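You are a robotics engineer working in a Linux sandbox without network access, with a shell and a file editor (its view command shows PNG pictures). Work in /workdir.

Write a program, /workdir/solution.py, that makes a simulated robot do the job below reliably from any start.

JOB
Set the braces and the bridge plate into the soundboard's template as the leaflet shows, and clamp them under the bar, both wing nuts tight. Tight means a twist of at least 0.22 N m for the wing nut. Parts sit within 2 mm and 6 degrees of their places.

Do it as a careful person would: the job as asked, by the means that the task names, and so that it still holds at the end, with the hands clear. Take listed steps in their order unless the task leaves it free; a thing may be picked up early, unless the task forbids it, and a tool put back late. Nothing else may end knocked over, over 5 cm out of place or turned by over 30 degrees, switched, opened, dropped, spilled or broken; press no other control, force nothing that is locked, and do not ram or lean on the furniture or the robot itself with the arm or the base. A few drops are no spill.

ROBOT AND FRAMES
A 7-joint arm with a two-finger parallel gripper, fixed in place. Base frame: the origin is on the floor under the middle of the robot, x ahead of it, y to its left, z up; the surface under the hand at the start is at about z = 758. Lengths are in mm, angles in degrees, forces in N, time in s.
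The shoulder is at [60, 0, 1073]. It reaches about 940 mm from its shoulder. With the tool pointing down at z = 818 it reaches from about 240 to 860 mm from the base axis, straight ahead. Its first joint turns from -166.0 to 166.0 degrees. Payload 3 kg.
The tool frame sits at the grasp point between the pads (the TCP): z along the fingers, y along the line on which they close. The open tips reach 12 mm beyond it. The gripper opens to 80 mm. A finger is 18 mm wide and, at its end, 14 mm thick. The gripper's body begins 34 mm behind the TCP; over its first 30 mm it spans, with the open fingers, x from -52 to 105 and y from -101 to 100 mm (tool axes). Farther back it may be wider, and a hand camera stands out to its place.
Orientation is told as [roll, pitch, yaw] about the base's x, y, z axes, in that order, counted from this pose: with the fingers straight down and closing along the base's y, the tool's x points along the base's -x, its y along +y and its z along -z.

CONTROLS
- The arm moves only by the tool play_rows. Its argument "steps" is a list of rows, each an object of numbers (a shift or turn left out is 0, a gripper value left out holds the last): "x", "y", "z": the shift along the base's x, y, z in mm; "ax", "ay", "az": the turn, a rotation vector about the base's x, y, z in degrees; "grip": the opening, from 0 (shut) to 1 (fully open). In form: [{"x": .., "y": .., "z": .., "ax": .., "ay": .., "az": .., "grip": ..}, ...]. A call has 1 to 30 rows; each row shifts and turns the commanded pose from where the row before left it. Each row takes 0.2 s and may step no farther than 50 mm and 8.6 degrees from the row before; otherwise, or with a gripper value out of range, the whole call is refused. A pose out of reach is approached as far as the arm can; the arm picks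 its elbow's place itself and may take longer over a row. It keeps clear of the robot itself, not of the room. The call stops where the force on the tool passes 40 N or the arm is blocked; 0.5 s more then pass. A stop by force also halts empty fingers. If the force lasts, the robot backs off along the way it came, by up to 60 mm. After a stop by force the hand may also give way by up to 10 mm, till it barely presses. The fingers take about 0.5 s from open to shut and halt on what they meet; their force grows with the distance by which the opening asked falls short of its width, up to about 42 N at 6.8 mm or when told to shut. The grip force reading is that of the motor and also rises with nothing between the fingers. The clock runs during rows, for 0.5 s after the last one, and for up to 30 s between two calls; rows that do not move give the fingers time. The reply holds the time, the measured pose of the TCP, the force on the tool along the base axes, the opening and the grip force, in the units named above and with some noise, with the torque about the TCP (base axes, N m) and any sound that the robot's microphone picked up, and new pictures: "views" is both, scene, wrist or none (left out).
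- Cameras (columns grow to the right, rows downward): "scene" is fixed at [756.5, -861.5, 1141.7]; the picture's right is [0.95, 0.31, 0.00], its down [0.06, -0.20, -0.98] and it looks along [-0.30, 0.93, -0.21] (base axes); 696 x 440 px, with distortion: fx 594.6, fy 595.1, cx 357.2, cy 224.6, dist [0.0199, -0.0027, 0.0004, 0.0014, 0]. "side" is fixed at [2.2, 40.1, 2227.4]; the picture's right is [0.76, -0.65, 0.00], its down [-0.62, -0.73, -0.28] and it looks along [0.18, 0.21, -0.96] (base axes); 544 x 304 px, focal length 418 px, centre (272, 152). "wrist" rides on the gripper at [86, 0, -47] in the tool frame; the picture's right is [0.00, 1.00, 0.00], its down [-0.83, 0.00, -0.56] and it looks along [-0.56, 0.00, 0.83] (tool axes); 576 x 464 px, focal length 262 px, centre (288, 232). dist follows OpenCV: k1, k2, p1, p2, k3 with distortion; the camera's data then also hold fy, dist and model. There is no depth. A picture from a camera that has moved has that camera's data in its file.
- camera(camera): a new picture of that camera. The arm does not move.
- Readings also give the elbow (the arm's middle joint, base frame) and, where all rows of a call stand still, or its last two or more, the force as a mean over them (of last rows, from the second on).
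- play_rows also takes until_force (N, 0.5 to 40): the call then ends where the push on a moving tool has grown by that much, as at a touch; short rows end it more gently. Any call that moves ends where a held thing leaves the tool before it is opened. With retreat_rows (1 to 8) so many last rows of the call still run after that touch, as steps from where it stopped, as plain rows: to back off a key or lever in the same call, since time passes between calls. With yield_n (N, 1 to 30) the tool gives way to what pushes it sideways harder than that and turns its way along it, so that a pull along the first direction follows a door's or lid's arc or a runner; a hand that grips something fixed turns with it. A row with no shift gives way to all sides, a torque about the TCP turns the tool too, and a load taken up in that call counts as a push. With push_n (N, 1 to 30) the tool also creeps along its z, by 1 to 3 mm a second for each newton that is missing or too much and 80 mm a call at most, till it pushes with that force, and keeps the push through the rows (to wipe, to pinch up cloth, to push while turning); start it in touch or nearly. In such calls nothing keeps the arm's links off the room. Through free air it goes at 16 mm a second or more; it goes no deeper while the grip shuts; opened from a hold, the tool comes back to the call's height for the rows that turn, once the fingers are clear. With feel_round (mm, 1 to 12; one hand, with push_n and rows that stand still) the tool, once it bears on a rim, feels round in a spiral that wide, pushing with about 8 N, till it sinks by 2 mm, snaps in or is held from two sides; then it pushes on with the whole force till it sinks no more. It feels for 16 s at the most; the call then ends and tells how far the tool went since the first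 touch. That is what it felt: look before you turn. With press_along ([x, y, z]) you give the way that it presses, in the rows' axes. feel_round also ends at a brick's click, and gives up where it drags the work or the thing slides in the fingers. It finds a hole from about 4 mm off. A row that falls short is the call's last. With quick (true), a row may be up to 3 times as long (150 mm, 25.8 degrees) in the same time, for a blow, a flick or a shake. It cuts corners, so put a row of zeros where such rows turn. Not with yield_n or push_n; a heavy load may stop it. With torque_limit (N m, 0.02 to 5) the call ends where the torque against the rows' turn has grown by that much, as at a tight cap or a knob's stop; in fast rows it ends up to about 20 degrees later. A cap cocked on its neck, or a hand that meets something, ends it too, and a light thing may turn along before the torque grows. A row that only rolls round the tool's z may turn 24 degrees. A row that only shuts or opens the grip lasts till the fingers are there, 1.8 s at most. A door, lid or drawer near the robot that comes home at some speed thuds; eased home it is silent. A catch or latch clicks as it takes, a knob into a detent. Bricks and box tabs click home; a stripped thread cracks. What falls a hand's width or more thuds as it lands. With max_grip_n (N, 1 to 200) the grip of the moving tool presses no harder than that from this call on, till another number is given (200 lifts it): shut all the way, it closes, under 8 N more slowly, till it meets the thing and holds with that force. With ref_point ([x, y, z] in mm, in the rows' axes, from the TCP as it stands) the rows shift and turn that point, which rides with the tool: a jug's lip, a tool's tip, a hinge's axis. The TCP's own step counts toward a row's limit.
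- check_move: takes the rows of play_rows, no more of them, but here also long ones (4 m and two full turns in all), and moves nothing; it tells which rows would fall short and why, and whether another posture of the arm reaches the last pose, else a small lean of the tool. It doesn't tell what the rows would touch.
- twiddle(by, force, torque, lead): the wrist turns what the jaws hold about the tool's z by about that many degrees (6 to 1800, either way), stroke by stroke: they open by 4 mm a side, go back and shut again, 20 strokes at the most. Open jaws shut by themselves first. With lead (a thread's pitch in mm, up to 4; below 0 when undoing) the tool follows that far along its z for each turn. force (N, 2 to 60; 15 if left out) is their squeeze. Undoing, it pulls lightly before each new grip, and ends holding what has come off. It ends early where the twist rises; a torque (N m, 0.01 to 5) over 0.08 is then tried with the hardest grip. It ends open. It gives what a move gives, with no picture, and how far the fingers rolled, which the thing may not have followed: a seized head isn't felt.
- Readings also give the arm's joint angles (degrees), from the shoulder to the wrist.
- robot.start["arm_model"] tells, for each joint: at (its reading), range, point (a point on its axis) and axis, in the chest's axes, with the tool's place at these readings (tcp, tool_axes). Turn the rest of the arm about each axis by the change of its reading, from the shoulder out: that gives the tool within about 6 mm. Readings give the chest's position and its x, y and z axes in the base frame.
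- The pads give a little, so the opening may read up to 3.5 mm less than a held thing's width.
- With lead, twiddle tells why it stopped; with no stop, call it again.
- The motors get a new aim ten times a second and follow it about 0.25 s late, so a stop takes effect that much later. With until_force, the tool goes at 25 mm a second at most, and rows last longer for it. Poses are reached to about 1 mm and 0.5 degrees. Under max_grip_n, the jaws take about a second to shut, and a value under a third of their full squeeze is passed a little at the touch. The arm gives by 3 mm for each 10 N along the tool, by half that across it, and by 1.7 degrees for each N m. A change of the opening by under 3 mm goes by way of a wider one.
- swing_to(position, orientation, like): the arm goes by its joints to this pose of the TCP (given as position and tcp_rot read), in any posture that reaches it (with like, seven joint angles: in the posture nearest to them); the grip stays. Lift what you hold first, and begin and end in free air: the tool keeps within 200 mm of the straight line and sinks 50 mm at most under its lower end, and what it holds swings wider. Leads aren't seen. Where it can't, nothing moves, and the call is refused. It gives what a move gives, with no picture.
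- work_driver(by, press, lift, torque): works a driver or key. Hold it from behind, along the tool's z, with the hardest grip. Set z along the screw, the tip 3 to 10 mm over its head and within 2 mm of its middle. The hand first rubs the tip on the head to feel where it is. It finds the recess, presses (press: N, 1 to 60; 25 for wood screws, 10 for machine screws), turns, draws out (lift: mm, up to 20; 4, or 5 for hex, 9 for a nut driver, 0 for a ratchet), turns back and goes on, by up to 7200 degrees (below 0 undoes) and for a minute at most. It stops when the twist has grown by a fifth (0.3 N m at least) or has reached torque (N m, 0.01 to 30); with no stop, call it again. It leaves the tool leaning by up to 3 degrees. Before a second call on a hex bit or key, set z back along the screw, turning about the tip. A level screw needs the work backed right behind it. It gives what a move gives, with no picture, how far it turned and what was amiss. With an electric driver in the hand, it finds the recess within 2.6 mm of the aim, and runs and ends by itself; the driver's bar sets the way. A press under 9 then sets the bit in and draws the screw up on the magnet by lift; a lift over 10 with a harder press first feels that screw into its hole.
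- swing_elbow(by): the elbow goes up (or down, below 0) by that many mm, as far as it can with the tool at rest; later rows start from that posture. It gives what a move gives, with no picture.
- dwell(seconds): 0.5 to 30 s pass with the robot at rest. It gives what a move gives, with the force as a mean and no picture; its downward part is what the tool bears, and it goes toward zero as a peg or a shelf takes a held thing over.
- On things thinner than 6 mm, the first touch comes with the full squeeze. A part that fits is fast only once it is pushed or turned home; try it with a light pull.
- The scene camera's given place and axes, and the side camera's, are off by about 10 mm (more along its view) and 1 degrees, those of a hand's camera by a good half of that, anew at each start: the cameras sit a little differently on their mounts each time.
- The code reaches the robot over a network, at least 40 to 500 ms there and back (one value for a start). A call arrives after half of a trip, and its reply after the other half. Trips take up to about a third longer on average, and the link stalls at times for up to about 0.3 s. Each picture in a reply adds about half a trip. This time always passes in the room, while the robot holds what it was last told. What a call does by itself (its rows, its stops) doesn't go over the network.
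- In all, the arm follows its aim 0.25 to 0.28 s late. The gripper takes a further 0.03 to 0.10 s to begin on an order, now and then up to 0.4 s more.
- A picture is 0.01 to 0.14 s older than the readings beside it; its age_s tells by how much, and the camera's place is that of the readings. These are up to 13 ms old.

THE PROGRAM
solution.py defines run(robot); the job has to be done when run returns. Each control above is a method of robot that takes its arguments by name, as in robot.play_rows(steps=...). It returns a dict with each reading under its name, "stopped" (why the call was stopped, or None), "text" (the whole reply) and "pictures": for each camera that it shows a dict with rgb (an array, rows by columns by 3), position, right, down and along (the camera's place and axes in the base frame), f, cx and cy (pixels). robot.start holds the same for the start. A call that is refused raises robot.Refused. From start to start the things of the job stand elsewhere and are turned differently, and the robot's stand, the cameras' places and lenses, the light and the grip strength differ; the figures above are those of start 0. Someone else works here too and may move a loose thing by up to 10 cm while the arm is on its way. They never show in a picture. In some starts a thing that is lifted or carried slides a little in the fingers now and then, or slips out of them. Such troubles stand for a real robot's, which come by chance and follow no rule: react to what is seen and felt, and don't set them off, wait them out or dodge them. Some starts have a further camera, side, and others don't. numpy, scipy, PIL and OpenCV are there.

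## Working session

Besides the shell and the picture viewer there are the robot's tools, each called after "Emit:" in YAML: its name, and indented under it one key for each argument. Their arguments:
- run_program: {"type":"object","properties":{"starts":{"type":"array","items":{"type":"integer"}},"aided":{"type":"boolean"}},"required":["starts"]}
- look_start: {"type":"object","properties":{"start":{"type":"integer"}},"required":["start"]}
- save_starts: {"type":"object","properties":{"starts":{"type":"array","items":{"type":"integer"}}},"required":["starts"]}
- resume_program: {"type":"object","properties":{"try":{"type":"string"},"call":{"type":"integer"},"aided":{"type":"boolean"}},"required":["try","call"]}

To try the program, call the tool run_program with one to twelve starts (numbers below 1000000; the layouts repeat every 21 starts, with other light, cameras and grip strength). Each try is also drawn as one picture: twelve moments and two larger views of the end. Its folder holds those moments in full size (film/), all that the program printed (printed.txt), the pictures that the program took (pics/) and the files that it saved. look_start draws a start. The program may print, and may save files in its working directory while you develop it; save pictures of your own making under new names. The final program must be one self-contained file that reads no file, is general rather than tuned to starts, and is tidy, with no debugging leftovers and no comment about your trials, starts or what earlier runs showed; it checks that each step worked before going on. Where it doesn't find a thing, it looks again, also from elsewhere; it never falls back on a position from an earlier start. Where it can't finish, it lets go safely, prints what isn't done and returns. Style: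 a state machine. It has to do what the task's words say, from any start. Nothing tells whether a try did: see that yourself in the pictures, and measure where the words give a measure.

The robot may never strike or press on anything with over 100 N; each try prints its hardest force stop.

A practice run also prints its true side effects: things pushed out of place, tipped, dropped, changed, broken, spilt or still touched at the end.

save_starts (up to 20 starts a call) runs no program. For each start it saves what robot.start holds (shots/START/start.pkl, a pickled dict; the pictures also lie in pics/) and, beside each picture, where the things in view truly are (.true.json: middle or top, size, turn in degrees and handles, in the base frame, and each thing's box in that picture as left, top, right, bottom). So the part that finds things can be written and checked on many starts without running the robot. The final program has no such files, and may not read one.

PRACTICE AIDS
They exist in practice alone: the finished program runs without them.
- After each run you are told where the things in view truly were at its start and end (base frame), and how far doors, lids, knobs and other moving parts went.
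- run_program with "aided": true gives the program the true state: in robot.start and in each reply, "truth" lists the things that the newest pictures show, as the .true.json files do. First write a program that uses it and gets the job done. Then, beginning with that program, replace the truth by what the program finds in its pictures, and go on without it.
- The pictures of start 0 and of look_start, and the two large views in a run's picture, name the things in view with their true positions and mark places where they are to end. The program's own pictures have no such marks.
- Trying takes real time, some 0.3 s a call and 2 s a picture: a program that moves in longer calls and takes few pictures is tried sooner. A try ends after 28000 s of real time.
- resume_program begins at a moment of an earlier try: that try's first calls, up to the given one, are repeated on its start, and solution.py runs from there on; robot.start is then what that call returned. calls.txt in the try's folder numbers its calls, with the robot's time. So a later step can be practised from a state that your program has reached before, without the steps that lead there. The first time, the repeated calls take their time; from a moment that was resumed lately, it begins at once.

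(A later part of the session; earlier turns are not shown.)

```bash
cd /workdir; cat dev/src/10_model.py dev/src/20_view.py
```

```text
"""Dry fit of a soundboard: set the bridge plate and the braces, then clamp them under the bar.

Lengths are in mm and angles in degrees. Poses are 4 x 4 matrices. Once the hand camera is
calibrated they are given in the board frame: its origin lies on the bench under the middle of
the work board, x points to the neck end, y to the side of the red dot, and z up.
"""
from collections import namedtuple
from dataclasses import dataclass
from functools import cache, cached_property
from itertools import product

import cv2
import numpy as np
from numpy.linalg import inv, norm
from scipy.ndimage import gaussian_filter1d, map_coordinates
from scipy.optimize import least_squares
from scipy.spatial.transform import Rotation


class Trouble(Exception):
    """A step did not work."""


# ---------------------------------------------------------------------------- geometry

def pose(x=0.0, y=0.0, z=0.0, yaw=0.0, pitch=0.0, roll=0.0):
    matrix = np.eye(4)
    matrix[:3, :3] = Rotation.from_euler('xyz', [roll, pitch, yaw], degrees=True).as_matrix()
    matrix[:3, 3] = x, y, z
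    return matrix


def motion(step):
    """The pose of a shift and a rotation vector, given as six numbers."""
    matrix = np.eye(4)
    matrix[:3, :3] = Rotation.from_rotvec(step[3:], degrees=True).as_matrix()
    matrix[:3, 3] = step[:3]
    return matrix


def step_between(start, end):
    """The shift and the rotation vector from one pose to another, in their common frame."""
    turn = Rotation.from_matrix(end[:3, :3] @ start[:3, :3].T).as_rotvec(degrees=True)
    return np.r_[end[:3, 3] - start[:3, 3], turn]


def stepped(start, step):
    """The inverse of step_between."""
    end = motion(step)
    end[:3, :3] = end[:3, :3] @ start[:3, :3]
    end[:3, 3] += start[:3, 3]
    return end


def raised(start, height):
    return pose(z=height) @ start


def apply(matrix, points):
    return np.asarray(points, float) @ matrix[:3, :3].T + matrix[:3, 3]


def bearing(vector):
    return float(np.degrees(np.arctan2(vector[1], vector[0])))


def wrap(angle):
    return (angle + 180) % 360 - 180


def rectangle(length, width):
    return np.array([[-1, -1], [1, -1], [1, 1], [-1, 1]]) * [length / 2, width / 2]


def circle(radius, corners):
    angles = np.arange(corners) * 2 * np.pi / corners
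    return radius * np.c_[np.cos(angles), np.sin(angles)]


def at_height(points, z):
    return np.c_[points, np.broadcast_to(z, len(points))]


def lattice(xs, ys, zs, spacing):
    """Points that fill a box."""
    axes = [np.linspace(low, high, int(np.ceil((high - low) / spacing)) + 1)
            for low, high in (xs, ys, zs)]
    return np.stack(np.meshgrid(*axes), -1).reshape(-1, 3)


class Prism:
    """A convex polygon drawn out along a vector."""

    def __init__(self, polygon, extent):
        polygon = np.asarray(polygon, float)
        n = len(polygon)
        self.corners = np.r_[polygon, polygon + extent]
        faces = [range(n), range(n, 2 * n)]
        faces += [(i, (i + 1) % n, n + (i + 1) % n, n + i) for i in range(n)]
        self.faces = [self.corners[list(face)] for face in faces]
        normals = []
        for face in self.faces:
            normal = np.cross(face[1] - face[0], face[2] - face[1])
            outward = np.sign(normal @ (face.mean(0) - self.corners.mean(0)))
            normals.append(normal * outward / norm(normal))
        self.normals = np.array(normals)
        # Each edge: its two corners and its two faces.
        self.edges = [edge for i in range(n) for edge in (
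            (i, (i + 1) % n, 0, 2 + i), (n + i, n + (i + 1) % n, 1, 2 + i),
            (i, n + i, 2 + i, 2 + (i - 1) % n))]


def slab(outline, bottom, top):
    return Prism(at_height(outline, bottom), (0, 0, top - bottom))


def upright(profile, width):
    """A prism whose profile stands in the x-z plane."""
    return Prism([(x, -width / 2, z) for x, z in profile], (0, width, 0))


# ---------------------------------------------------------------------------- the kit

@dataclass(frozen=True, eq=False)
class Kind:
    """A kind of part. Its frame: x along its length, the origin in the middle of its underside."""
    name: str
    length: float
    width: float
    height: float
    solids: tuple
    colour: str = 'spruce'
    mark: str = None
    toppled_from: 'Kind' = None

    def top(self, x):
        """Its height at x along its length."""
        if self.colour != 'spruce' or self.toppled_from:
            return self.height
        half = self.length / 2
        return float(np.interp(abs(x), [half - taper(self.length), half], [self.height, BRACE_END]))


def taper(length):
    return min(38.0, 0.3 * length)


def brace_profile(length, height):
    end, flat = length / 2, length / 2 - taper(length)
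    return np.array([(-end, 0), (end, 0), (end, BRACE_END), (flat, height), (-flat, height),
                     (-end, BRACE_END)])


def brace(name, length, width, height, mark=None):
    solids = [upright(brace_profile(length, height), width)]
    if mark:
        solids.append(slab(rectangle(16, width) + (MARK_X, 0), height - 6, height))
    return Kind(name, length, width, height, tuple(solids), mark=mark)


@cache
def postures(kind):
    """A kind, and for a tall brace also that brace on its side, with its foot toward -y."""
    if kind.colour != 'spruce' or kind.width > kind.height:
        return [kind]
    solid = slab(brace_profile(kind.length, kind.height) - (0, kind.height / 2), 0, kind.width)
    return [kind, Kind(kind.name, kind.length, kind.height, kind.width, (solid,), toppled_from=kind)]


def plate_outline(margin=0.0):
    long, short = 60 + margin * 2.41, 36 + margin * 0.41
    return np.array([(-long, -12 - margin), (long, -12 - margin),
                     (short, 12 + margin), (-short, 12 + margin)])


def wing(side):
    return upright([(side * x, z) for x, z in
                    [(7, 1), (11, 3), (19.5, 13), (19, 19.5), (14.5, 20), (7, 10)]], 3)


BRACE_END = 7.0
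MARK_X, NOTCH_X = 66.0, 30.0
HUB_HEIGHT = 10.0
RED = brace('red-marked cross brace', 230, 8, 16, 'red')
BLUE = brace('blue-marked cross brace', 230, 8, 16, 'blue')
SHOULDER = brace('wide shoulder brace', 160, 12, 16)
LONG_BAR = brace('long tone bar', 150, 8, 16)
SHORT_BAR = brace('short tone bar', 118, 8, 16)
GRAFT = brace('flat neck graft', 96, 18, 9)
FINGER = brace('finger brace', 40, 7, 13)
PLATE = Kind('bridge plate', 120, 24, 5, (slab(plate_outline(), 0, 5),), 'red')
CLAMP = Kind('clamp bar', 434, 28, 18, (slab(rectangle(434, 28), 0, 18),), 'brown')
NUT = Kind('wing nut', 39, 16, 20, (slab(circle(8, 12), 0, HUB_HEIGHT), wing(1), wing(-1)), 'steel')
REST = Kind('bridge plate rest', 100, 36, 14,
            (slab(rectangle(100, 36), 0, 4),
             *(slab(rectangle(5, 28) + (x, 0), 4, 14) for x in (-26, 26))), 'brown')

LEAFLET_SLOPE = 0.51
BOARD_TOP, SLOT_FLOOR, TEMPLATE_TOP, BLOCK_TOP, STUD_TOP = 18.0, 20.5, 24.0, 36.2, 68.0
SLOT_PLAY = 0.5
STUD_X = (-202.0, 202.0)
BOARD_SIZE = (450, 284)
FIXTURE = [slab(rectangle(*BOARD_SIZE), 0, BOARD_TOP),
           *(slab(rectangle(24, 28) + (x, 0), BOARD_TOP, BLOCK_TOP) for x in STUD_X),
           *(slab(circle(4, 8) + (x, 0), BLOCK_TOP, STUD_TOP) for x in STUD_X)]
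HALF_TEMPLATE = np.array([(-175, 30), (-171, 60), (-150, 99), (-120, 122), (-90, 129), (-50, 127), (-25, 117),
                          (25, 87), (48, 82), (120, 96), (148, 89), (166, 71), (174, 35)])
TEMPLATE = np.r_[HALF_TEMPLATE, HALF_TEMPLATE[::-1] * (1, -1)]
SOUND_HOLE = circle(34, 24) + (76, 0)
THREAD_PITCH = 1.25
DOTS = {'red': np.array([60, 59.5, TEMPLATE_TOP]), 'blue': np.array([60, -59.5, TEMPLATE_TOP])}
CROSSING = np.array([18.05, 0.0])

# The leaflet's order. Within its last step for braces the low graft goes first, since a finger
# does not fit between the two.
SLOTS = [
    (PLATE, pose(-48, 0, SLOT_FLOOR, -90)),
    (RED, pose(-3.16, -21.21, SLOT_FLOOR, 45)),
    (BLUE, pose(-3.16, 21.21, SLOT_FLOOR, -45)),
    (LONG_BAR, pose(-98, 6, SLOT_FLOOR, -75)),
    (SHORT_BAR, pose(-130, -14, SLOT_FLOOR, -72)),
    (FINGER, pose(-30.7, 92.7, SLOT_FLOOR, 45)),
    (FINGER, pose(-2.44, 64.43, SLOT_FLOOR, 45)),
    (FINGER, pose(-30.7, -92.7, SLOT_FLOOR, -45)),
    (FINGER, pose(-2.44, -64.43, SLOT_FLOOR, -45)),
    (GRAFT, pose(153.1, 0, SLOT_FLOOR, 90)),
    (SHOULDER, pose(126.1, 0, SLOT_FLOOR, 90)),
]
CLAMP_SEAT = pose(z=BLOCK_TOP)


@dataclass(eq=False)
class Thing:
    """A part as it was last seen."""
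    kind: Kind
    pose: np.ndarray

    @property
    def corners(self):
        return [apply(self.pose, solid.corners) for solid in self.kind.solids]

    @property
    def stance(self):
        """Its pose without any tilt about its length, as it will be between the pads."""
        return pose(*self.pose[:3, 3], bearing(self.pose[:3, 0]), -np.degrees(np.arcsin(self.pose[2, 0])))

    @property
    def underside(self):
        x, y = self.kind.length / 2, self.kind.width / 2
        return apply(self.pose, lattice((-x, x), (-y, y), (0, 0), 4))


# ---------------------------------------------------------------------------- the hand

DOWN = np.diag([-1.0, 1.0, -1.0, 1.0])
NOMINAL_MOUNT = np.array([[0, -0.8267, -0.5626, 85.7], [1, 0, 0, 0],
                          [0, -0.5626, 0.8267, -47.3], [0, 0, 0, 1]])
FULL_GAP = 80.0
TIP = 12.2
PAD_HALF_WIDTH = 9.0
# Sections of a finger: z, its inner and its outer face from the pad, and half of its width.
FINGER_LEVELS = [(TIP, 0, 14, 9), (-7, 0, 15, 9), (-26, 4, 28, 11), (-45, 0, 28, 12)]


def hand_pose(x, y, z, heading, pitch=0.0, roll=0.0):
    """The tool pointing down, its camera looking toward the heading."""
    return pose(x, y, z, heading, pitch, roll) @ DOWN


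def heading_and_lean(tool):
    """Splits a tool pose into a turn about the vertical and a lean (a rotation vector)."""
    axis = np.cross([0, 0, -1.0], tool[:3, 2])
    lean = axis / max(norm(axis), 1e-9) * np.degrees(np.arccos(np.clip(-tool[2, 2], -1, 1)))
    level = Rotation.from_rotvec(-lean, degrees=True).apply(-tool[:3, 0])
    return bearing(level), lean


def finger_blocks(gap):
    """Convex pieces that enclose the two fingers, as corner points in the tool frame."""
    return [np.array([(sx * half, side * (gap / 2 + y), z) for z, inner, outer, half in pair
                      for y in (inner, outer) for sx in (-1, 1)])
            for side in (-1, 1) for pair in zip(FINGER_LEVELS, FINGER_LEVELS[1:])]


# ---------------------------------------------------------------------------- pictures

class View:
    """A picture of the hand camera, with the camera's pose."""

    def __init__(self, shot, gap, board, mount):
        self.rgb = np.ascontiguousarray(shot['rgb'])
        self.focal = np.array([shot['f'], shot.get('fy', shot['f'])], float)
        self.centre = np.array([shot['cx'], shot['cy']], float) - 0.5
        self.lens = np.c_[np.r_[np.diag(self.focal), [[0, 0]]], np.r_[self.centre, 1]]
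        if np.any(shot.get('dist', 0)):
            self.rgb = cv2.undistort(self.rgb, self.lens, np.array(shot['dist'], float))
        reported = np.eye(4)
        axes = np.c_[shot['right'], shot['down'], shot['along']]
        reported[:3, :3] = Rotation.from_matrix(axes).as_matrix()
        reported[:3, 3] = shot['position']
        self.tool_in_base = reported @ inv(NOMINAL_MOUNT)
        self.gap = gap
        self.locate(board, mount)

    def locate(self, board, mount):
        self.tool = inv(board) @ self.tool_in_base
        self.camera = self.tool @ mount
        self.eye = self.camera[:3, 3]
        for name in ('open_area', 'fixture', 'tint', 'bare'):
            self.__dict__.pop(name, None)

    def project(self, points):
        local = (np.asarray(points, float) - self.eye) @ self.camera[:3, :3]
        return local[..., :2] / np.maximum(local[..., 2:], 1e-3) * self.focal + self.centre

    def ground(self, pixel, z):
        """The point at height z that a pixel shows."""
        ray = self.camera[:3, :3] @ np.r_[(pixel - self.centre) / self.focal, 1]
        return self.eye + ray * (z - self.eye[2]) / min(ray[2], -1e-3)

    def silhouette(self, point_sets, grow=0):
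        """The mask of the convex hulls of some sets of points."""
        mask = np.zeros(self.rgb.shape[:2], np.uint8)
        for points in point_sets:
            depth = (points - self.eye) @ self.camera[:3, 2]
            if depth.max() < 10:
                continue
            near, far = points[depth < 10], points[depth >= 10]
            cuts = [a + (b - a) * (10 - da) / (db - da) for a, da in zip(near, depth[depth < 10])
                    for b, db in zip(far, depth[depth >= 10])]
            pixels = self.project(np.array([*far, *cuts]))
            hull = cv2.convexHull(np.round(pixels * 8).astype(np.int32))
            cv2.fillConvexPoly(mask, hull, 1, shift=3)
        return grown(mask, grow)

    @cached_property
    def open_area(self):
        """The pixels that the hand itself does not cover."""
        blocks = finger_blocks(self.gap) + [lattice((-32, 32), (-100, 100), (-60, -34), 200)]
        area = ~self.silhouette([apply(self.tool, block) for block in blocks], 3)
        area[:3] = area[-3:] = area[:, :3] = area[:, -3:] = False
        return area

    @cached_property
    def lab(self):
        return cv2.cvtColor(self.rgb.astype(np.float32) / 255, cv2.COLOR_RGB2Lab)

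    @cached_property
    def log_rgb(self):
        return np.log(cv2.GaussianBlur(self.rgb.astype(np.float32), (0, 0), 0.6) + 12)

    @cached_property
    def fixture(self):
        """The pixels of the work board and its studs."""
        return self.silhouette([solid.corners for solid in FIXTURE], 2)

    @cached_property
    def tint(self):
        """How much redder, and how much bluer, each pixel is than the green bench."""
        chroma = self.log_rgb[..., [0, 2]] - self.log_rgb[..., [1]]
        bench = self.silhouette([lattice((-540, 540), (-220, 260), (0, 0), 2000)])
        samples = chroma[bench & self.open_area & ~self.fixture]
        if len(samples) < 500:
            return np.ones_like(chroma)
        tone = np.median(samples[samples[:, 0] <= np.median(samples[:, 0])], axis=0)
        return chroma - np.median(samples[norm(samples - tone, axis=1) < 0.08], axis=0)

    @cached_property
    def bare(self):
        """The pixels that show the bare bench."""
        green = (np.abs(self.tint[..., 0]) < 0.075) & (np.abs(self.tint[..., 1]) < 0.1)
        light = self.log_rgb[..., 1]
        usual = (cv2.blur(light * green, (15, 15)) /
                 np.maximum(cv2.blur(green.astype(np.float32), (15, 15)), 1e-3))
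        return green & (np.abs(light - usual) < 0.2)

    def shows(self, points, area=None):
        return sample(self.open_area if area is None else area, self.project(points))


def grown(mask, radius):
    """A mask dilated by a radius in pixels, or eroded if the radius is negative."""
    kernel = cv2.getStructuringElement(cv2.MORPH_ELLIPSE, (2 * abs(radius) + 1,) * 2)
    return (cv2.dilate if radius >= 0 else cv2.erode)(mask.astype(np.uint8), kernel).astype(bool)


def sample(image, pixels):
    """The image's values at the nearest pixels; zero outside of it."""
    columns, rows = np.moveaxis(np.round(np.clip(pixels, -1, 1e4)).astype(int), -1, 0)
    inside = (columns >= 0) & (columns < image.shape[1]) & (rows >= 0) & (rows < image.shape[0])
    values = image[rows * inside, columns * inside]
    values[~inside] = 0
    return values


def find_edges(view, pixels, normals, reach, brighter=False):
    """Looks for an edge along each normal. Returns its pixel and its strength (0: none)."""
    offsets = np.arange(-reach - 2, reach + 2.01, 0.25)
    along = normals[:, ::-1] * [1, -1]
    line = pixels[:, None] + normals[:, None] * offsets[:, None]
    spots = np.stack([line + side * along[:, None] for side in (-0.7, 0.7)])
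    spots = np.moveaxis(spots[..., ::-1], -1, 0)
    slopes = []
    for channel, weight in enumerate((1,) if brighter else (1, 2, 2)):
        profile = map_coordinates(view.lab[..., channel], spots, order=1, mode='nearest').mean(0)
        slopes.append(4 * weight * gaussian_filter1d(profile, 2.5, axis=1, order=1))
    slope = slopes[0] if brighter else norm(slopes, axis=0)
    middle = slope[:, 8:-8]
    peaks = (middle >= slope[:, 7:-9]) & (middle > slope[:, 9:-7]) & (middle > 0)
    merit = peaks * np.sqrt(np.abs(middle)) * np.exp(-0.5 * (offsets[8:-8] / reach) ** 2)
    best, rows = merit.argmax(1) + 8, np.arange(len(pixels))
    before, at, after = (slope[rows, best + k] for k in (-1, 0, 1))
    fine = np.clip(0.5 * (before - after) / np.minimum(before - 2 * at + after, -1e-6), -1, 1)
    found = pixels + normals * (offsets[best] + 0.25 * fine)[:, None]
    return found, np.where(merit.max(1) > 0, at, 0)


def image_normals(view, points, tangents, inward):
    """Unit normals of projected edges, on the side where the inward vectors point."""
    pixels = view.project(points)
    along = view.project(points + 0.1 * tangents) - pixels
    normals = along[:, ::-1] * [-1, 1] / np.maximum(norm(along, axis=1, keepdims=True), 1e-9)
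    side = np.sum(normals * (view.project(points + 0.1 * inward) - pixels), axis=1)
    return pixels, normals * np.where(side < 0, -1, 1)[:, None]


# ---------------------------------------------------------------------------- the template

def coloured_spots(view, colour):
    """Pixels of small spots that are redder or bluer than what lies round them."""
    red, green, blue = np.moveaxis(view.log_rgb, -1, 0)
    tint = red - green if colour == 'red' else blue - red
    kernel = cv2.getStructuringElement(cv2.MORPH_RECT, (31, 31))
    excess = cv2.morphologyEx(tint, cv2.MORPH_TOPHAT, kernel)
    strong = (excess > 0.3) & (tint > (0.5 if colour == 'red' else 0.05)) & view.open_area
    strong &= view.lab[..., 0] > 18
    count, _, stats, centres = cv2.connectedComponentsWithStats(strong.astype(np.uint8))
    return [centres[i] for i in range(1, count)
            if 8 <= stats[i, 4] <= 700 and max(stats[i, 2:4]) <= 2.5 * min(stats[i, 2:4])]


def slot_rims():
    """Points along the slots' outlines, with tangents and normals that point into the slots."""
    points, tangents = [], []
    for kind, seat in SLOTS:
        outline = (plate_outline(SLOT_PLAY) if kind is PLATE else
                   rectangle(kind.length + 2 * SLOT_PLAY, kind.width + 2 * SLOT_PLAY))
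        outline = apply(seat, at_height(outline, 0))
        for a, b in zip(outline, np.roll(outline, -1, 0)):
            length = norm(b - a)
            margin = 2.5 if length < 20 else 6
            for s in np.linspace(margin, length - margin, max(2, int(length / 6))):
                points.append(a + (b - a) * s / length)
                tangents.append((b - a) / length)
    points, tangents = np.array(points), np.array(tangents)
    keep = norm(points[:, :2] - CROSSING, axis=1) > 13
    return points[keep], tangents[keep], np.cross([0, 0, 1], tangents[keep])


def match_template(view, reach):
    """Finds the borders of the slots' pale floors. Returns points, normals, pixels and a share."""
    points, tangents, inward = slot_rims()
    wall_seen = np.sum((view.eye - points) * inward, axis=1) > 0
    points[:, 2] = np.where(wall_seen, SLOT_FLOOR, TEMPLATE_TOP)
    seen = view.shows(points)
    pixels, normals = image_normals(view, points[seen], tangents[seen], inward[seen])
    found, strength = find_edges(view, pixels, normals, reach, brighter=True)
    good = strength > 4
    return points[seen][good], normals[good], found[good], good.sum() / max(seen.sum(), 100)


def spot_board(view):
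    """The board's pose from a pair of dots whose surroundings match the template, or None."""
    best, best_share = None, 0.45
    for red, blue in product(coloured_spots(view, 'red'), coloured_spots(view, 'blue')):
        drop = 100 * norm(DOTS['red'] - DOTS['blue']) / max(
            norm(view.ground(red, view.eye[2] - 100) - view.ground(blue, view.eye[2] - 100)), 1e-3)
        if not 680 < view.eye[2] - drop < 850:
            continue
        a, b = (view.ground(pixel, view.eye[2] - drop) for pixel in (red, blue))
        board = pose(*a, bearing(a - b) - 90) @ pose(*-DOTS['red'])
        view.locate(board, NOMINAL_MOUNT)
        share = match_template(view, 2.5)[3]
        view.locate(np.eye(4), NOMINAL_MOUNT)
        if share > best_share:
            best, best_share = board, share
    return best


def calibrate(views, board):
    """Finds the board's pose and the camera's true mount from several views of the template."""
    def unpack(x):
        return board @ pose(*x[:4]), NOMINAL_MOUNT @ motion(x[4:])

    def misfit(x, matches):
        new_board, mount = unpack(x)
        errors = [x[4:] / [300, 300, 300, 30, 30, 30]]
        for view, points, normals, pixels in matches:
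            view.locate(new_board, mount)
            errors.append(np.sum((view.project(points) - pixels) * normals, axis=1))
        return np.concatenate(errors)

    matches = []
    for view, (colour, dot) in product(views, DOTS.items()):
        expected = view.project(dot)
        spot = min(coloured_spots(view, colour), key=lambda p: norm(p - expected), default=None)
        if spot is not None and norm(spot - expected) < 70:
            matches.append((view, np.array([dot, dot]), np.eye(2), np.array([spot, spot])))
    if len(matches) < 6:
        raise Trouble('the dots on the template are not seen')
    x = least_squares(misfit, np.zeros(10), args=(matches,), loss='soft_l1').x
    for reach in (3, 2, 1.5):
        for view in views:
            view.locate(*unpack(x))
        matches = [(view, *match_template(view, reach)[:3]) for view in views]
        x = least_squares(misfit, x, args=(matches,), loss='cauchy', f_scale=0.3).x
    errors = np.abs(misfit(x, matches))
    if np.sum(errors < 0.6) < 100 * len(views):
        raise Trouble('the template does not match the pictures')
    return unpack(x)
```

```bash
cd /workdir; cat dev/src/30_fit.py dev/src/35_trace.py
```

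```text
# ---------------------------------------------------------------------------- fitting parts

def outline(thing, eye):
    """Points on a thing's silhouette and on the rim of its upper faces, in its own frame.

    Each comes with its tangent, an inward vector and whether it lies on that rim.
    """
    eye = apply(inv(thing.pose), eye)
    samples = []
    for solid in thing.kind.solids:
        facing = np.array([(eye - face[0]) @ n > 0 for face, n in zip(solid.faces, solid.normals)])
        upper = facing & (solid.normals @ thing.pose[2, :3] > 0.7)
        for first, second, left, right in solid.edges:
            rim = upper[left] != upper[right]
            if rim or facing[left] != facing[right]:
                a, b = solid.corners[[first, second]]
                count = int(max(np.sqrt(norm(b - a)), norm(b - a) / 12))
                face = left if (upper if rim else facing)[left] else right
                inward = solid.faces[face].mean(0) - (a + b) / 2
                samples += [(a + (b - a) * (k + 1) / (count + 1), (b - a) / norm(b - a), inward, rim)
                            for k in range(count)]
    return [np.array(column) for column in zip(*samples)]


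def four_sides(kind, points, tangents):
    """Masks that sort the points of an outline into the two ends and the two flanks."""
    end = np.abs(points[:, 0]) > kind.length / 2 - 1
    if kind is PLATE:
        end |= np.abs(tangents[:, 1]) > 0.5
    return [end & (points[:, 0] > 0), end & (points[:, 0] < 0),
            ~end & (points[:, 1] > 0), ~end & (points[:, 1] <= 0)]


Match = namedtuple('Match', 'points tangents rim normals pixels strength')


def match_outline(thing, view, reach):
    """Looks for a thing's outline in a view."""
    points, tangents, inward, rim = outline(thing, view.eye)
    turn = thing.pose[:3, :3].T
    places = apply(thing.pose, points)
    pixels, normals = image_normals(view, places, tangents @ turn, inward @ turn)
    in_slot = np.all(np.abs(places - (0, 0, SLOT_FLOOR)) < (170, 120, 2.5), axis=1)
    seen = sample(view.open_area, pixels) & ~in_slot
    if len(thing.kind.solids) > 1:
        seen &= rim | ~sample(view.silhouette(thing.corners), pixels - 2 * normals)
    return Match(points[seen], tangents[seen], rim[seen], normals[seen],
                 *find_edges(view, pixels[seen], normals[seen], reach))


def fit(thing, views, slack, reaches=(3, 2, 1.5)):
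    """Moves a thing onto its edges in some views, and tells how well they bear it out (0 to 1).

    The slack is the likely error of its shift and turn, along its own axes.
    """
    def misfit(x):
        place = thing.pose @ motion(x * slack)
        return np.concatenate([
            np.sum((view.project(apply(place, match.points)) - match.pixels) * match.normals, axis=1)
            for view, match in zip(views, matches)])

    x = np.zeros(6)
    for reach in reaches:
        moved = Thing(thing.kind, thing.pose @ motion(x * slack))
        matches = [match_outline(moved, view, reach) for view in views]
        points, tangents, rim, _, _, strength = map(np.concatenate, zip(*matches))
        weight = (strength > 4) * np.where(rim, 1, 0.5)
        if np.count_nonzero(weight) < 6:
            return thing, 0.0
        x = least_squares(lambda x: np.r_[misfit(x) * weight, 0.3 * x], x,
                          loss='cauchy', f_scale=0.5, max_nfev=12).x
    borne = (weight > 0) & (np.abs(misfit(x)) < 0.9)
    shares = [max((borne[group].sum() + 0.5) / (group.sum() + 1)
                  for group in (side, side & rim, side & ~rim) if group.sum() >= side.sum() / 3)
              for side in four_sides(thing.kind, points, tangents)]
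    return Thing(thing.kind, thing.pose @ motion(x * slack)), float(np.prod(shares) ** 0.5)


def near_views(views, point):
    """The views that show a point best."""
    on_board = point[2] >= BOARD_TOP
    showing = [view for view in views
               if view.shows(point[None], view.open_area & (on_board | ~view.fixture))[0]]
    return sorted(showing, key=lambda view: norm((view.eye - point) * (1.5, 1.5, 1)))[:3]


def views_of(thing, views):
    """The views that show a thing's two ends best."""
    ends = apply(thing.pose, [(side * 0.4 * thing.kind.length, 0, 0) for side in (-1, 1)])
    return list(dict.fromkeys(view for end in ends for view in near_views(views, end)))


def tint_at(views, points):
    """The median tint of some points."""
    values = [sample(view.tint, view.project(points))[view.shows(points)] for view in views]
    values = np.concatenate([np.zeros((0, 2)), *values])
    return np.median(values, axis=0) if len(values) else np.full(2, np.nan)


def core(thing):
    """Points well inside a thing, solid by solid."""
    return [np.concatenate([corners.mean(0) + share * (corners - corners.mean(0))
                            for share in (0.3, 0.6)]) for corners in thing.corners]


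def filling(thing, views):
    """The share of a thing's emptiest solid that is seen to cover the bench."""
    shares = []
    for points in core(thing):
        seen = sum(view.shows(points).sum() for view in views)
        covered = sum(view.shows(points, view.open_area & ~view.bare).sum() for view in views)
        shares.append(covered / max(seen, 1))
    return min(shares)


def has_colour(thing, views):
    """Whether a thing shows the colour of its kind, and its mark at the right end."""
    red, blue = tint_at(views, core(thing)[0])
    ranges = {'spruce': (0.05, 0.42, -0.32, 0.15), 'brown': (0.3, 0.62, -0.3, 0.05),
              'red': (0.62, 1.5, -0.3, 0.2)}[thing.kind.colour]
    if not (ranges[0] < red < ranges[1] and ranges[2] < blue < ranges[3]):
        return False
    if thing.kind.mark:
        red, blue = tint_at(views, core(thing)[1])
        return red > 0.55 if thing.kind.mark == 'red' else blue > 0.25
    return True


# ---------------------------------------------------------------------------- the bench

MAP_ORIGIN, MAP_SHAPE = np.array([-720.0, -340.0]), (760, 1440)
ON_FLAT = (4, 4, 0, 0, 0, 4)


def on_map(view, image, z):
    """Lays an image onto the map, whose cells are 1 mm wide, at a height."""
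    homography = view.lens @ (inv(view.camera) @ pose(*MAP_ORIGIN, z))[:3, [0, 1, 3]]
    blend = cv2.INTER_NEAREST if image.dtype == np.uint8 else cv2.INTER_LINEAR
    return cv2.warpPerspective(image, homography, MAP_SHAPE[::-1], flags=cv2.WARP_INVERSE_MAP | blend)


def carve(views, z):
    """Maps of where the views show room, and where matter, at a height."""
    free, filled = np.zeros((2, *MAP_SHAPE), bool)
    for view in views:
        labels = np.where(view.bare, 1, 2 * ~view.fixture) * view.open_area
        cells = on_map(view, labels.astype(np.uint8), z)
        free |= cells == 1
        filled |= cells == 2
    return free, filled & ~free


def footprint(point_sets, grow=0):
    """The map of the convex hulls of some sets of points."""
    mask = np.zeros(MAP_SHAPE, np.uint8)
    for points in point_sets:
        hull = cv2.convexHull(np.round((points[:, :2] - MAP_ORIGIN) * 8).astype(np.int32))
        cv2.fillConvexPoly(mask, hull, 1, shift=3)
    return grown(mask, grow)


def find_leaflet(free):
    """The leaflet stands behind the board, where a straight edge of its width hides the bench."""
    border = np.array([(x, 0) for x in np.linspace(-200, 200, 21)] +
                      [(x, y) for x in (-210, 210) for y in (8, 16, 24, 32)], float)
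    inward = np.where(border[:, 1:] == 0, (0, 1), -np.sign(border) * (1, 0))
    room = cv2.GaussianBlur(free.astype(np.float32), (0, 0), 2)
    places = lattice((-200, 200), (140, 330), (0, 0), 2)[:, None, :2] - MAP_ORIGIN
    best = []
    for yaw in range(-25, 26):
        turn = pose(yaw=yaw)[:2, :2].T
        inner, outer = (sample(room, places + (border + side * inward) @ turn) for side in (3, -3))
        score = np.mean(outer - inner, axis=1)
        best.append((score.max(), yaw, *(places[score.argmax(), 0] + MAP_ORIGIN)))
    score, yaw, x, y = max(best)
    if score < 0.3:
        raise Trouble('the leaflet is not seen')
    return pose(x, y, 0, yaw)


def blob_directions(blob):
    """The directions of a blob's long straight borders."""
    contour = max(cv2.findContours(blob, cv2.RETR_EXTERNAL, cv2.CHAIN_APPROX_NONE)[0], key=len)
    box = cv2.boxPoints(cv2.minAreaRect(contour))
    corners = cv2.approxPolyDP(contour, 2.5, True)[:, 0]
    sides = sorted(np.roll(corners, -1, 0) - corners, key=norm, reverse=True)
    directions = [bearing(max(box[1] - box[0], box[2] - box[1], key=norm))]
    for side in sides:
        if norm(side) > 25 and all(abs(wrap(2 * (bearing(side) - d))) > 8 for d in directions):
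            directions.append(bearing(side))
    return directions[:4]


def guesses(kind, blob, free, origin):
    """Poses in which a kind of part would fill a blob of the map."""
    merit = blob.astype(np.float32) - 2 * free
    centre = np.array(blob.shape[::-1]) / 2
    length, width = (REST.length, PLATE.width) if kind is PLATE else (kind.length, kind.width)
    places = []
    for yaw in blob_directions(blob):
        turn = cv2.getRotationMatrix2D(tuple(centre), yaw, 1)
        level = cv2.warpAffine(merit, turn, blob.shape[::-1])
        means = cv2.blur(cv2.GaussianBlur(level, (0, 0), 2.5), (length | 1, width | 1),
                         borderType=cv2.BORDER_CONSTANT)
        _, best, _, peak = cv2.minMaxLoc(means)
        if best > 0.0:
            x, y = origin + cv2.invertAffineTransform(turn) @ (*peak, 1)
            flips = (0, 180) if kind.mark or kind is PLATE else (0,)
            heights = (REST.height, 0) if kind is PLATE else (0,)
            places += [pose(x, y, z, yaw + flip) for flip in flips for z in heights]
    return places


def find_nuts(views, region, floor):
    """A wing nut's flanks mirror the bench, so it is found by the grey ring round its hole."""
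    ring = np.zeros((13, 13), np.uint8)
    ring[tuple(np.round(circle(6, 6) + 6).astype(int).T)] = 1
    total, weight = np.zeros((2, *MAP_SHAPE), np.float32)
    rows, columns = np.ogrid[:MAP_SHAPE[0], :MAP_SHAPE[1]]
    for view in views:
        x, y = view.eye[:2] - MAP_ORIGIN
        steep = (view.eye[2] ** 2 / (view.eye[2] ** 2 + (columns - x) ** 2 + (rows - y) ** 2)) ** 2
        light = cv2.blur(on_map(view, view.log_rgb[..., 0], floor + HUB_HEIGHT), (2, 2))
        seen = on_map(view, grown(view.open_area, -8).astype(np.uint8), floor + HUB_HEIGHT) * steep
        total += seen * np.clip(cv2.erode(light, ring) - light, 0, 0.6)
        weight += seen
    merit = cv2.GaussianBlur(total / (weight + 0.2), (0, 0), 1) * grown(region, -7)
    peaks = np.argwhere((merit > 0.06) & (merit == cv2.dilate(merit, np.ones((15, 15)))))
    found = []
    for row, column in sorted(peaks, key=lambda peak: -merit[tuple(peak)])[:25]:
        centre = pose(*(MAP_ORIGIN + (column, row)), floor + HUB_HEIGHT)
        near = near_views(views, centre[:3, 3])
        hub, round_about = (tint_at(near, apply(centre, at_height(circle(radius, 12), z)))
                            for radius, z in ((6, 0), (17, -HUB_HEIGHT)))
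        if 0.04 < hub[0] < 0.25 and 0.02 < hub[1] < 0.3 and np.abs(round_about).max() < 0.06:
            nuts = [Thing(NUT, centre @ pose(z=-HUB_HEIGHT, yaw=yaw)) for yaw in range(0, 180, 6)]
            shown = np.array([wing_contrast(nut, near) for nut in nuts])
            nut = fit(nuts[shown.argmax()], near, (2, 2, 0, 0, 0, 4), (2, 1.5))[0]
            found.append((nut, min(1.0, 4 * np.sqrt(merit[row, column] * (shown.max() - np.median(shown))))))
    return found


def wing_contrast(nut, views):
    """How much the upper edges of both wings stand out from what lies beside them."""
    edge = np.array([(11, 0, 15), (13, 0, 18), (15, 0, 20), (16.5, 0, 20), (18, 0, 19.5)])
    contrasts = []
    for side in (-1, 1):
        points = [apply(nut.pose, edge * (side, 1, 1) + (0, y, 0)) for y in (0, -4, 4)]
        values = [[sample(view.log_rgb[..., 0], view.project(line)) for line in points] for view in views]
        on, left, right = np.moveaxis(values, 1, 0)
        contrasts.append(np.mean(np.clip(np.abs(on - (left + right) / 2), 0, 0.5)))
    return np.sqrt(np.prod(contrasts))


def find_things(views, wanted, region):
    """Finds parts of the wanted kinds (a list, with repeats) within a region of the map."""
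    free, filled = carve(views, 3)
    filled = cv2.morphologyEx((filled & region).astype(np.uint8), cv2.MORPH_OPEN, np.ones((2, 2)))
    count, labels, stats, _ = cv2.connectedComponentsWithStats(grown(filled, 1).astype(np.uint8))
    found = find_nuts(views, region, 0) if NUT in wanted else []
    for i in range(1, count):
        left, top, width, height, area = stats[i]
        size = int(np.hypot(width, height)) + 24
        corner = np.array([left + (width - size) // 2, top + (height - size) // 2])
        shift = np.c_[np.eye(2), -corner]
        blob, room = (cv2.warpAffine(mask.astype(np.uint8), shift, (size, size))
                      for mask in (labels == i, free))
        for kind in dict.fromkeys(wanted):
            if kind is NUT or area < 0.15 * kind.length * kind.width or size < 0.8 * kind.length:
                continue
            things = [Thing(kind, place) for place in guesses(kind, blob, room, MAP_ORIGIN + corner)]
            for thing in things:
                near = views_of(thing, views)
                if near and filling(thing, near) > 0.5 and has_colour(thing, near):
                    found.append(fit(thing, near, ON_FLAT))
    ranked = []
    for thing, support in found:
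        cells = footprint(thing.corners, 3)
        blob_area = stats[np.setdiff1d(labels[cells], 0), 4].sum()
        ranked.append((support * np.clip(1.5 * cells.sum() / (blob_area + 1), 0.5, 1), thing))
    things, taken = [], np.zeros(MAP_SHAPE, bool)
    for score, thing in sorted(ranked, key=lambda pair: -pair[0]):
        cells = footprint(thing.corners)
        needed = wanted.count(thing.kind) > sum(other.kind is thing.kind for other in things)
        if score > 0.3 and needed and taken[cells].mean() < 0.2:
            things.append(thing)
            taken |= cells
    return things


# ---------------------------------------------------------------------------- a strayed part

EDGE_BINS = 12
ANYHOW = (2, 2, 2, 3, 2, 3)
# Poses tried, their spreads in mm, the blur in pixels, and how many are kept.
SEARCH_ROUNDS = [(30000, (2, 5, 10, 20), 3, 100), (6000, (1, 2, 5), 2, 20), (3000, (0.5, 1), 1.5, 6)]


def edge_distances(view):
    """Distances to the nearest edge, as one picture for each direction, one below the other."""
    smooth = cv2.GaussianBlur(view.lab * np.float32((1, 2, 2)), (0, 0), 0.8)
    across, down = (cv2.Sobel(smooth, cv2.CV_32F, *order) for order in ((1, 0), (0, 1)))
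    channel = (across ** 2 + down ** 2).argmax(2)[..., None]
    across, down = (np.take_along_axis(slope, channel, 2)[..., 0] for slope in (across, down))
    edges = cv2.Canny(across.astype(np.int16), down.astype(np.int16), 10, 20, L2gradient=True) > 0
    direction = np.degrees(np.arctan2(across, -down))
    askew = [np.abs(wrap(2 * direction - 360 * k / EDGE_BINS)) > 36 for k in range(EDGE_BINS)]
    return np.concatenate([cv2.distanceTransform(np.uint8(~edges | mask), cv2.DIST_L2, 5) for mask in askew])


def settle(kind, places, terrain):
    """The poses in which a part would rest on the terrain at some places (x, y, yaw)."""
    along = np.linspace(3 - kind.length / 2, kind.length / 2 - 3, max(kind.length // 6, 9))
    axes = np.c_[np.cos(np.radians(places[:, 2])), np.sin(np.radians(places[:, 2]))]
    ground = sample(terrain, places[:, None, :2] + along[:, None] * axes[:, None] - MAP_ORIGIN)
    slopes = np.linspace(-1, 1, 21) * np.abs(np.linspace(-1, 1, 21)) * min(0.6, 40 / kind.length)
    heights = np.array([(ground - slope * along).max(1) + abs(slope) for slope in slopes])
    pitch = -np.degrees(np.arctan(slopes[heights.argmin(0)]))
    poses = np.tile(np.eye(4), (len(places), 1, 1))
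    poses[:, :3, :3] = Rotation.from_euler('yz', np.c_[pitch, places[:, 2]], degrees=True).as_matrix()
    poses[:, :3, 3] = np.c_[places[:, :2], heights.min(0)]
    return poses


def edge_merit(kind, poses, views, distances, blur):
    """How near the rim of a part's top comes to edges in the views, for many poses."""
    points, tangents, _, _ = outline(Thing(kind, np.eye(4)), (0, 0, 1e4))
    sides = [np.flatnonzero(side) for side in four_sides(kind, points, tangents)]
    shares = []
    for side in (side[::len(side) // 6 + 1] for side in sides):
        rim, ahead = (np.swapaxes(poses[:, :3, :3] @ local.T + poses[:, :3, 3:], 1, 2)
                      for local in (points[side], points[side] + tangents[side]))
        near, seen = 0.1, 1
        for view, distance in zip(views, distances):
            pixels = view.project(rim)
            shown = sample(view.open_area, pixels)
            right, down = np.moveaxis(view.project(ahead) - pixels, -1, 0)
            pixels[..., 1] += np.round(np.arctan2(down, right) / np.pi * EDGE_BINS) % EDGE_BINS * len(view.rgb)
            near += np.sum(shown / (1 + (sample(distance, pixels) / blur) ** 2), axis=1)
            seen += shown.sum(1)
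        shares.append(near / seen)
    return np.sqrt(shares[0] * shares[1]) * shares[2] * shares[3]


def trace(kind, trail, views, terrain):
    """Searches round a trail of poses for a part at rest. Returns it and its support."""
    chance = np.random.default_rng(0)
    terrain = cv2.dilate(terrain, np.ones((7, 7)))
    distances = [edge_distances(view) for view in views]
    step = np.array([1, 1, 115 / kind.length])
    found = []
    for posture in postures(kind):
        places = np.array([(*place[:2, 3], bearing(place[:3, 0]) + flip) for place in trail
                           for flip in ((0, 180) if posture.toppled_from else (0,))])
        for count, spreads, blur, keep in SEARCH_ROUNDS:
            scatter = chance.normal(size=(count, 3)) * chance.choice(spreads, (count, 1))
            places = chance.choice(places, count) + scatter * step
            poses = settle(posture, places, terrain)
            order = np.argsort(-edge_merit(posture, poses, views, distances, blur))
            distinct = np.unique(np.round(places[order] / (6 * step)), axis=0, return_index=True)[1]
            best = order[np.sort(distinct)[:keep]]
            places, poses = places[best], poses[best]
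        found += [fit(Thing(posture, place), views, ANYHOW, (5, 3, 2, 1.5)) for place in poses]
    thing, support = max(found, key=lambda pair: pair[1])
    if thing.kind.mark:
        ways = [thing, Thing(kind, thing.pose @ pose(yaw=180))]
        thing = max(ways, key=lambda way: mark_strength(way, views))
    return thing, support


def mark_strength(thing, views):
    """How strongly a cross brace shows the colour of its mark at the mark's place."""
    pixels = [sample(view.log_rgb, view.project(core(thing)[1])) for view in views]
    red, green, blue = np.concatenate(pixels).mean(0)
    return red - green if thing.kind.mark == 'red' else blue - red
```

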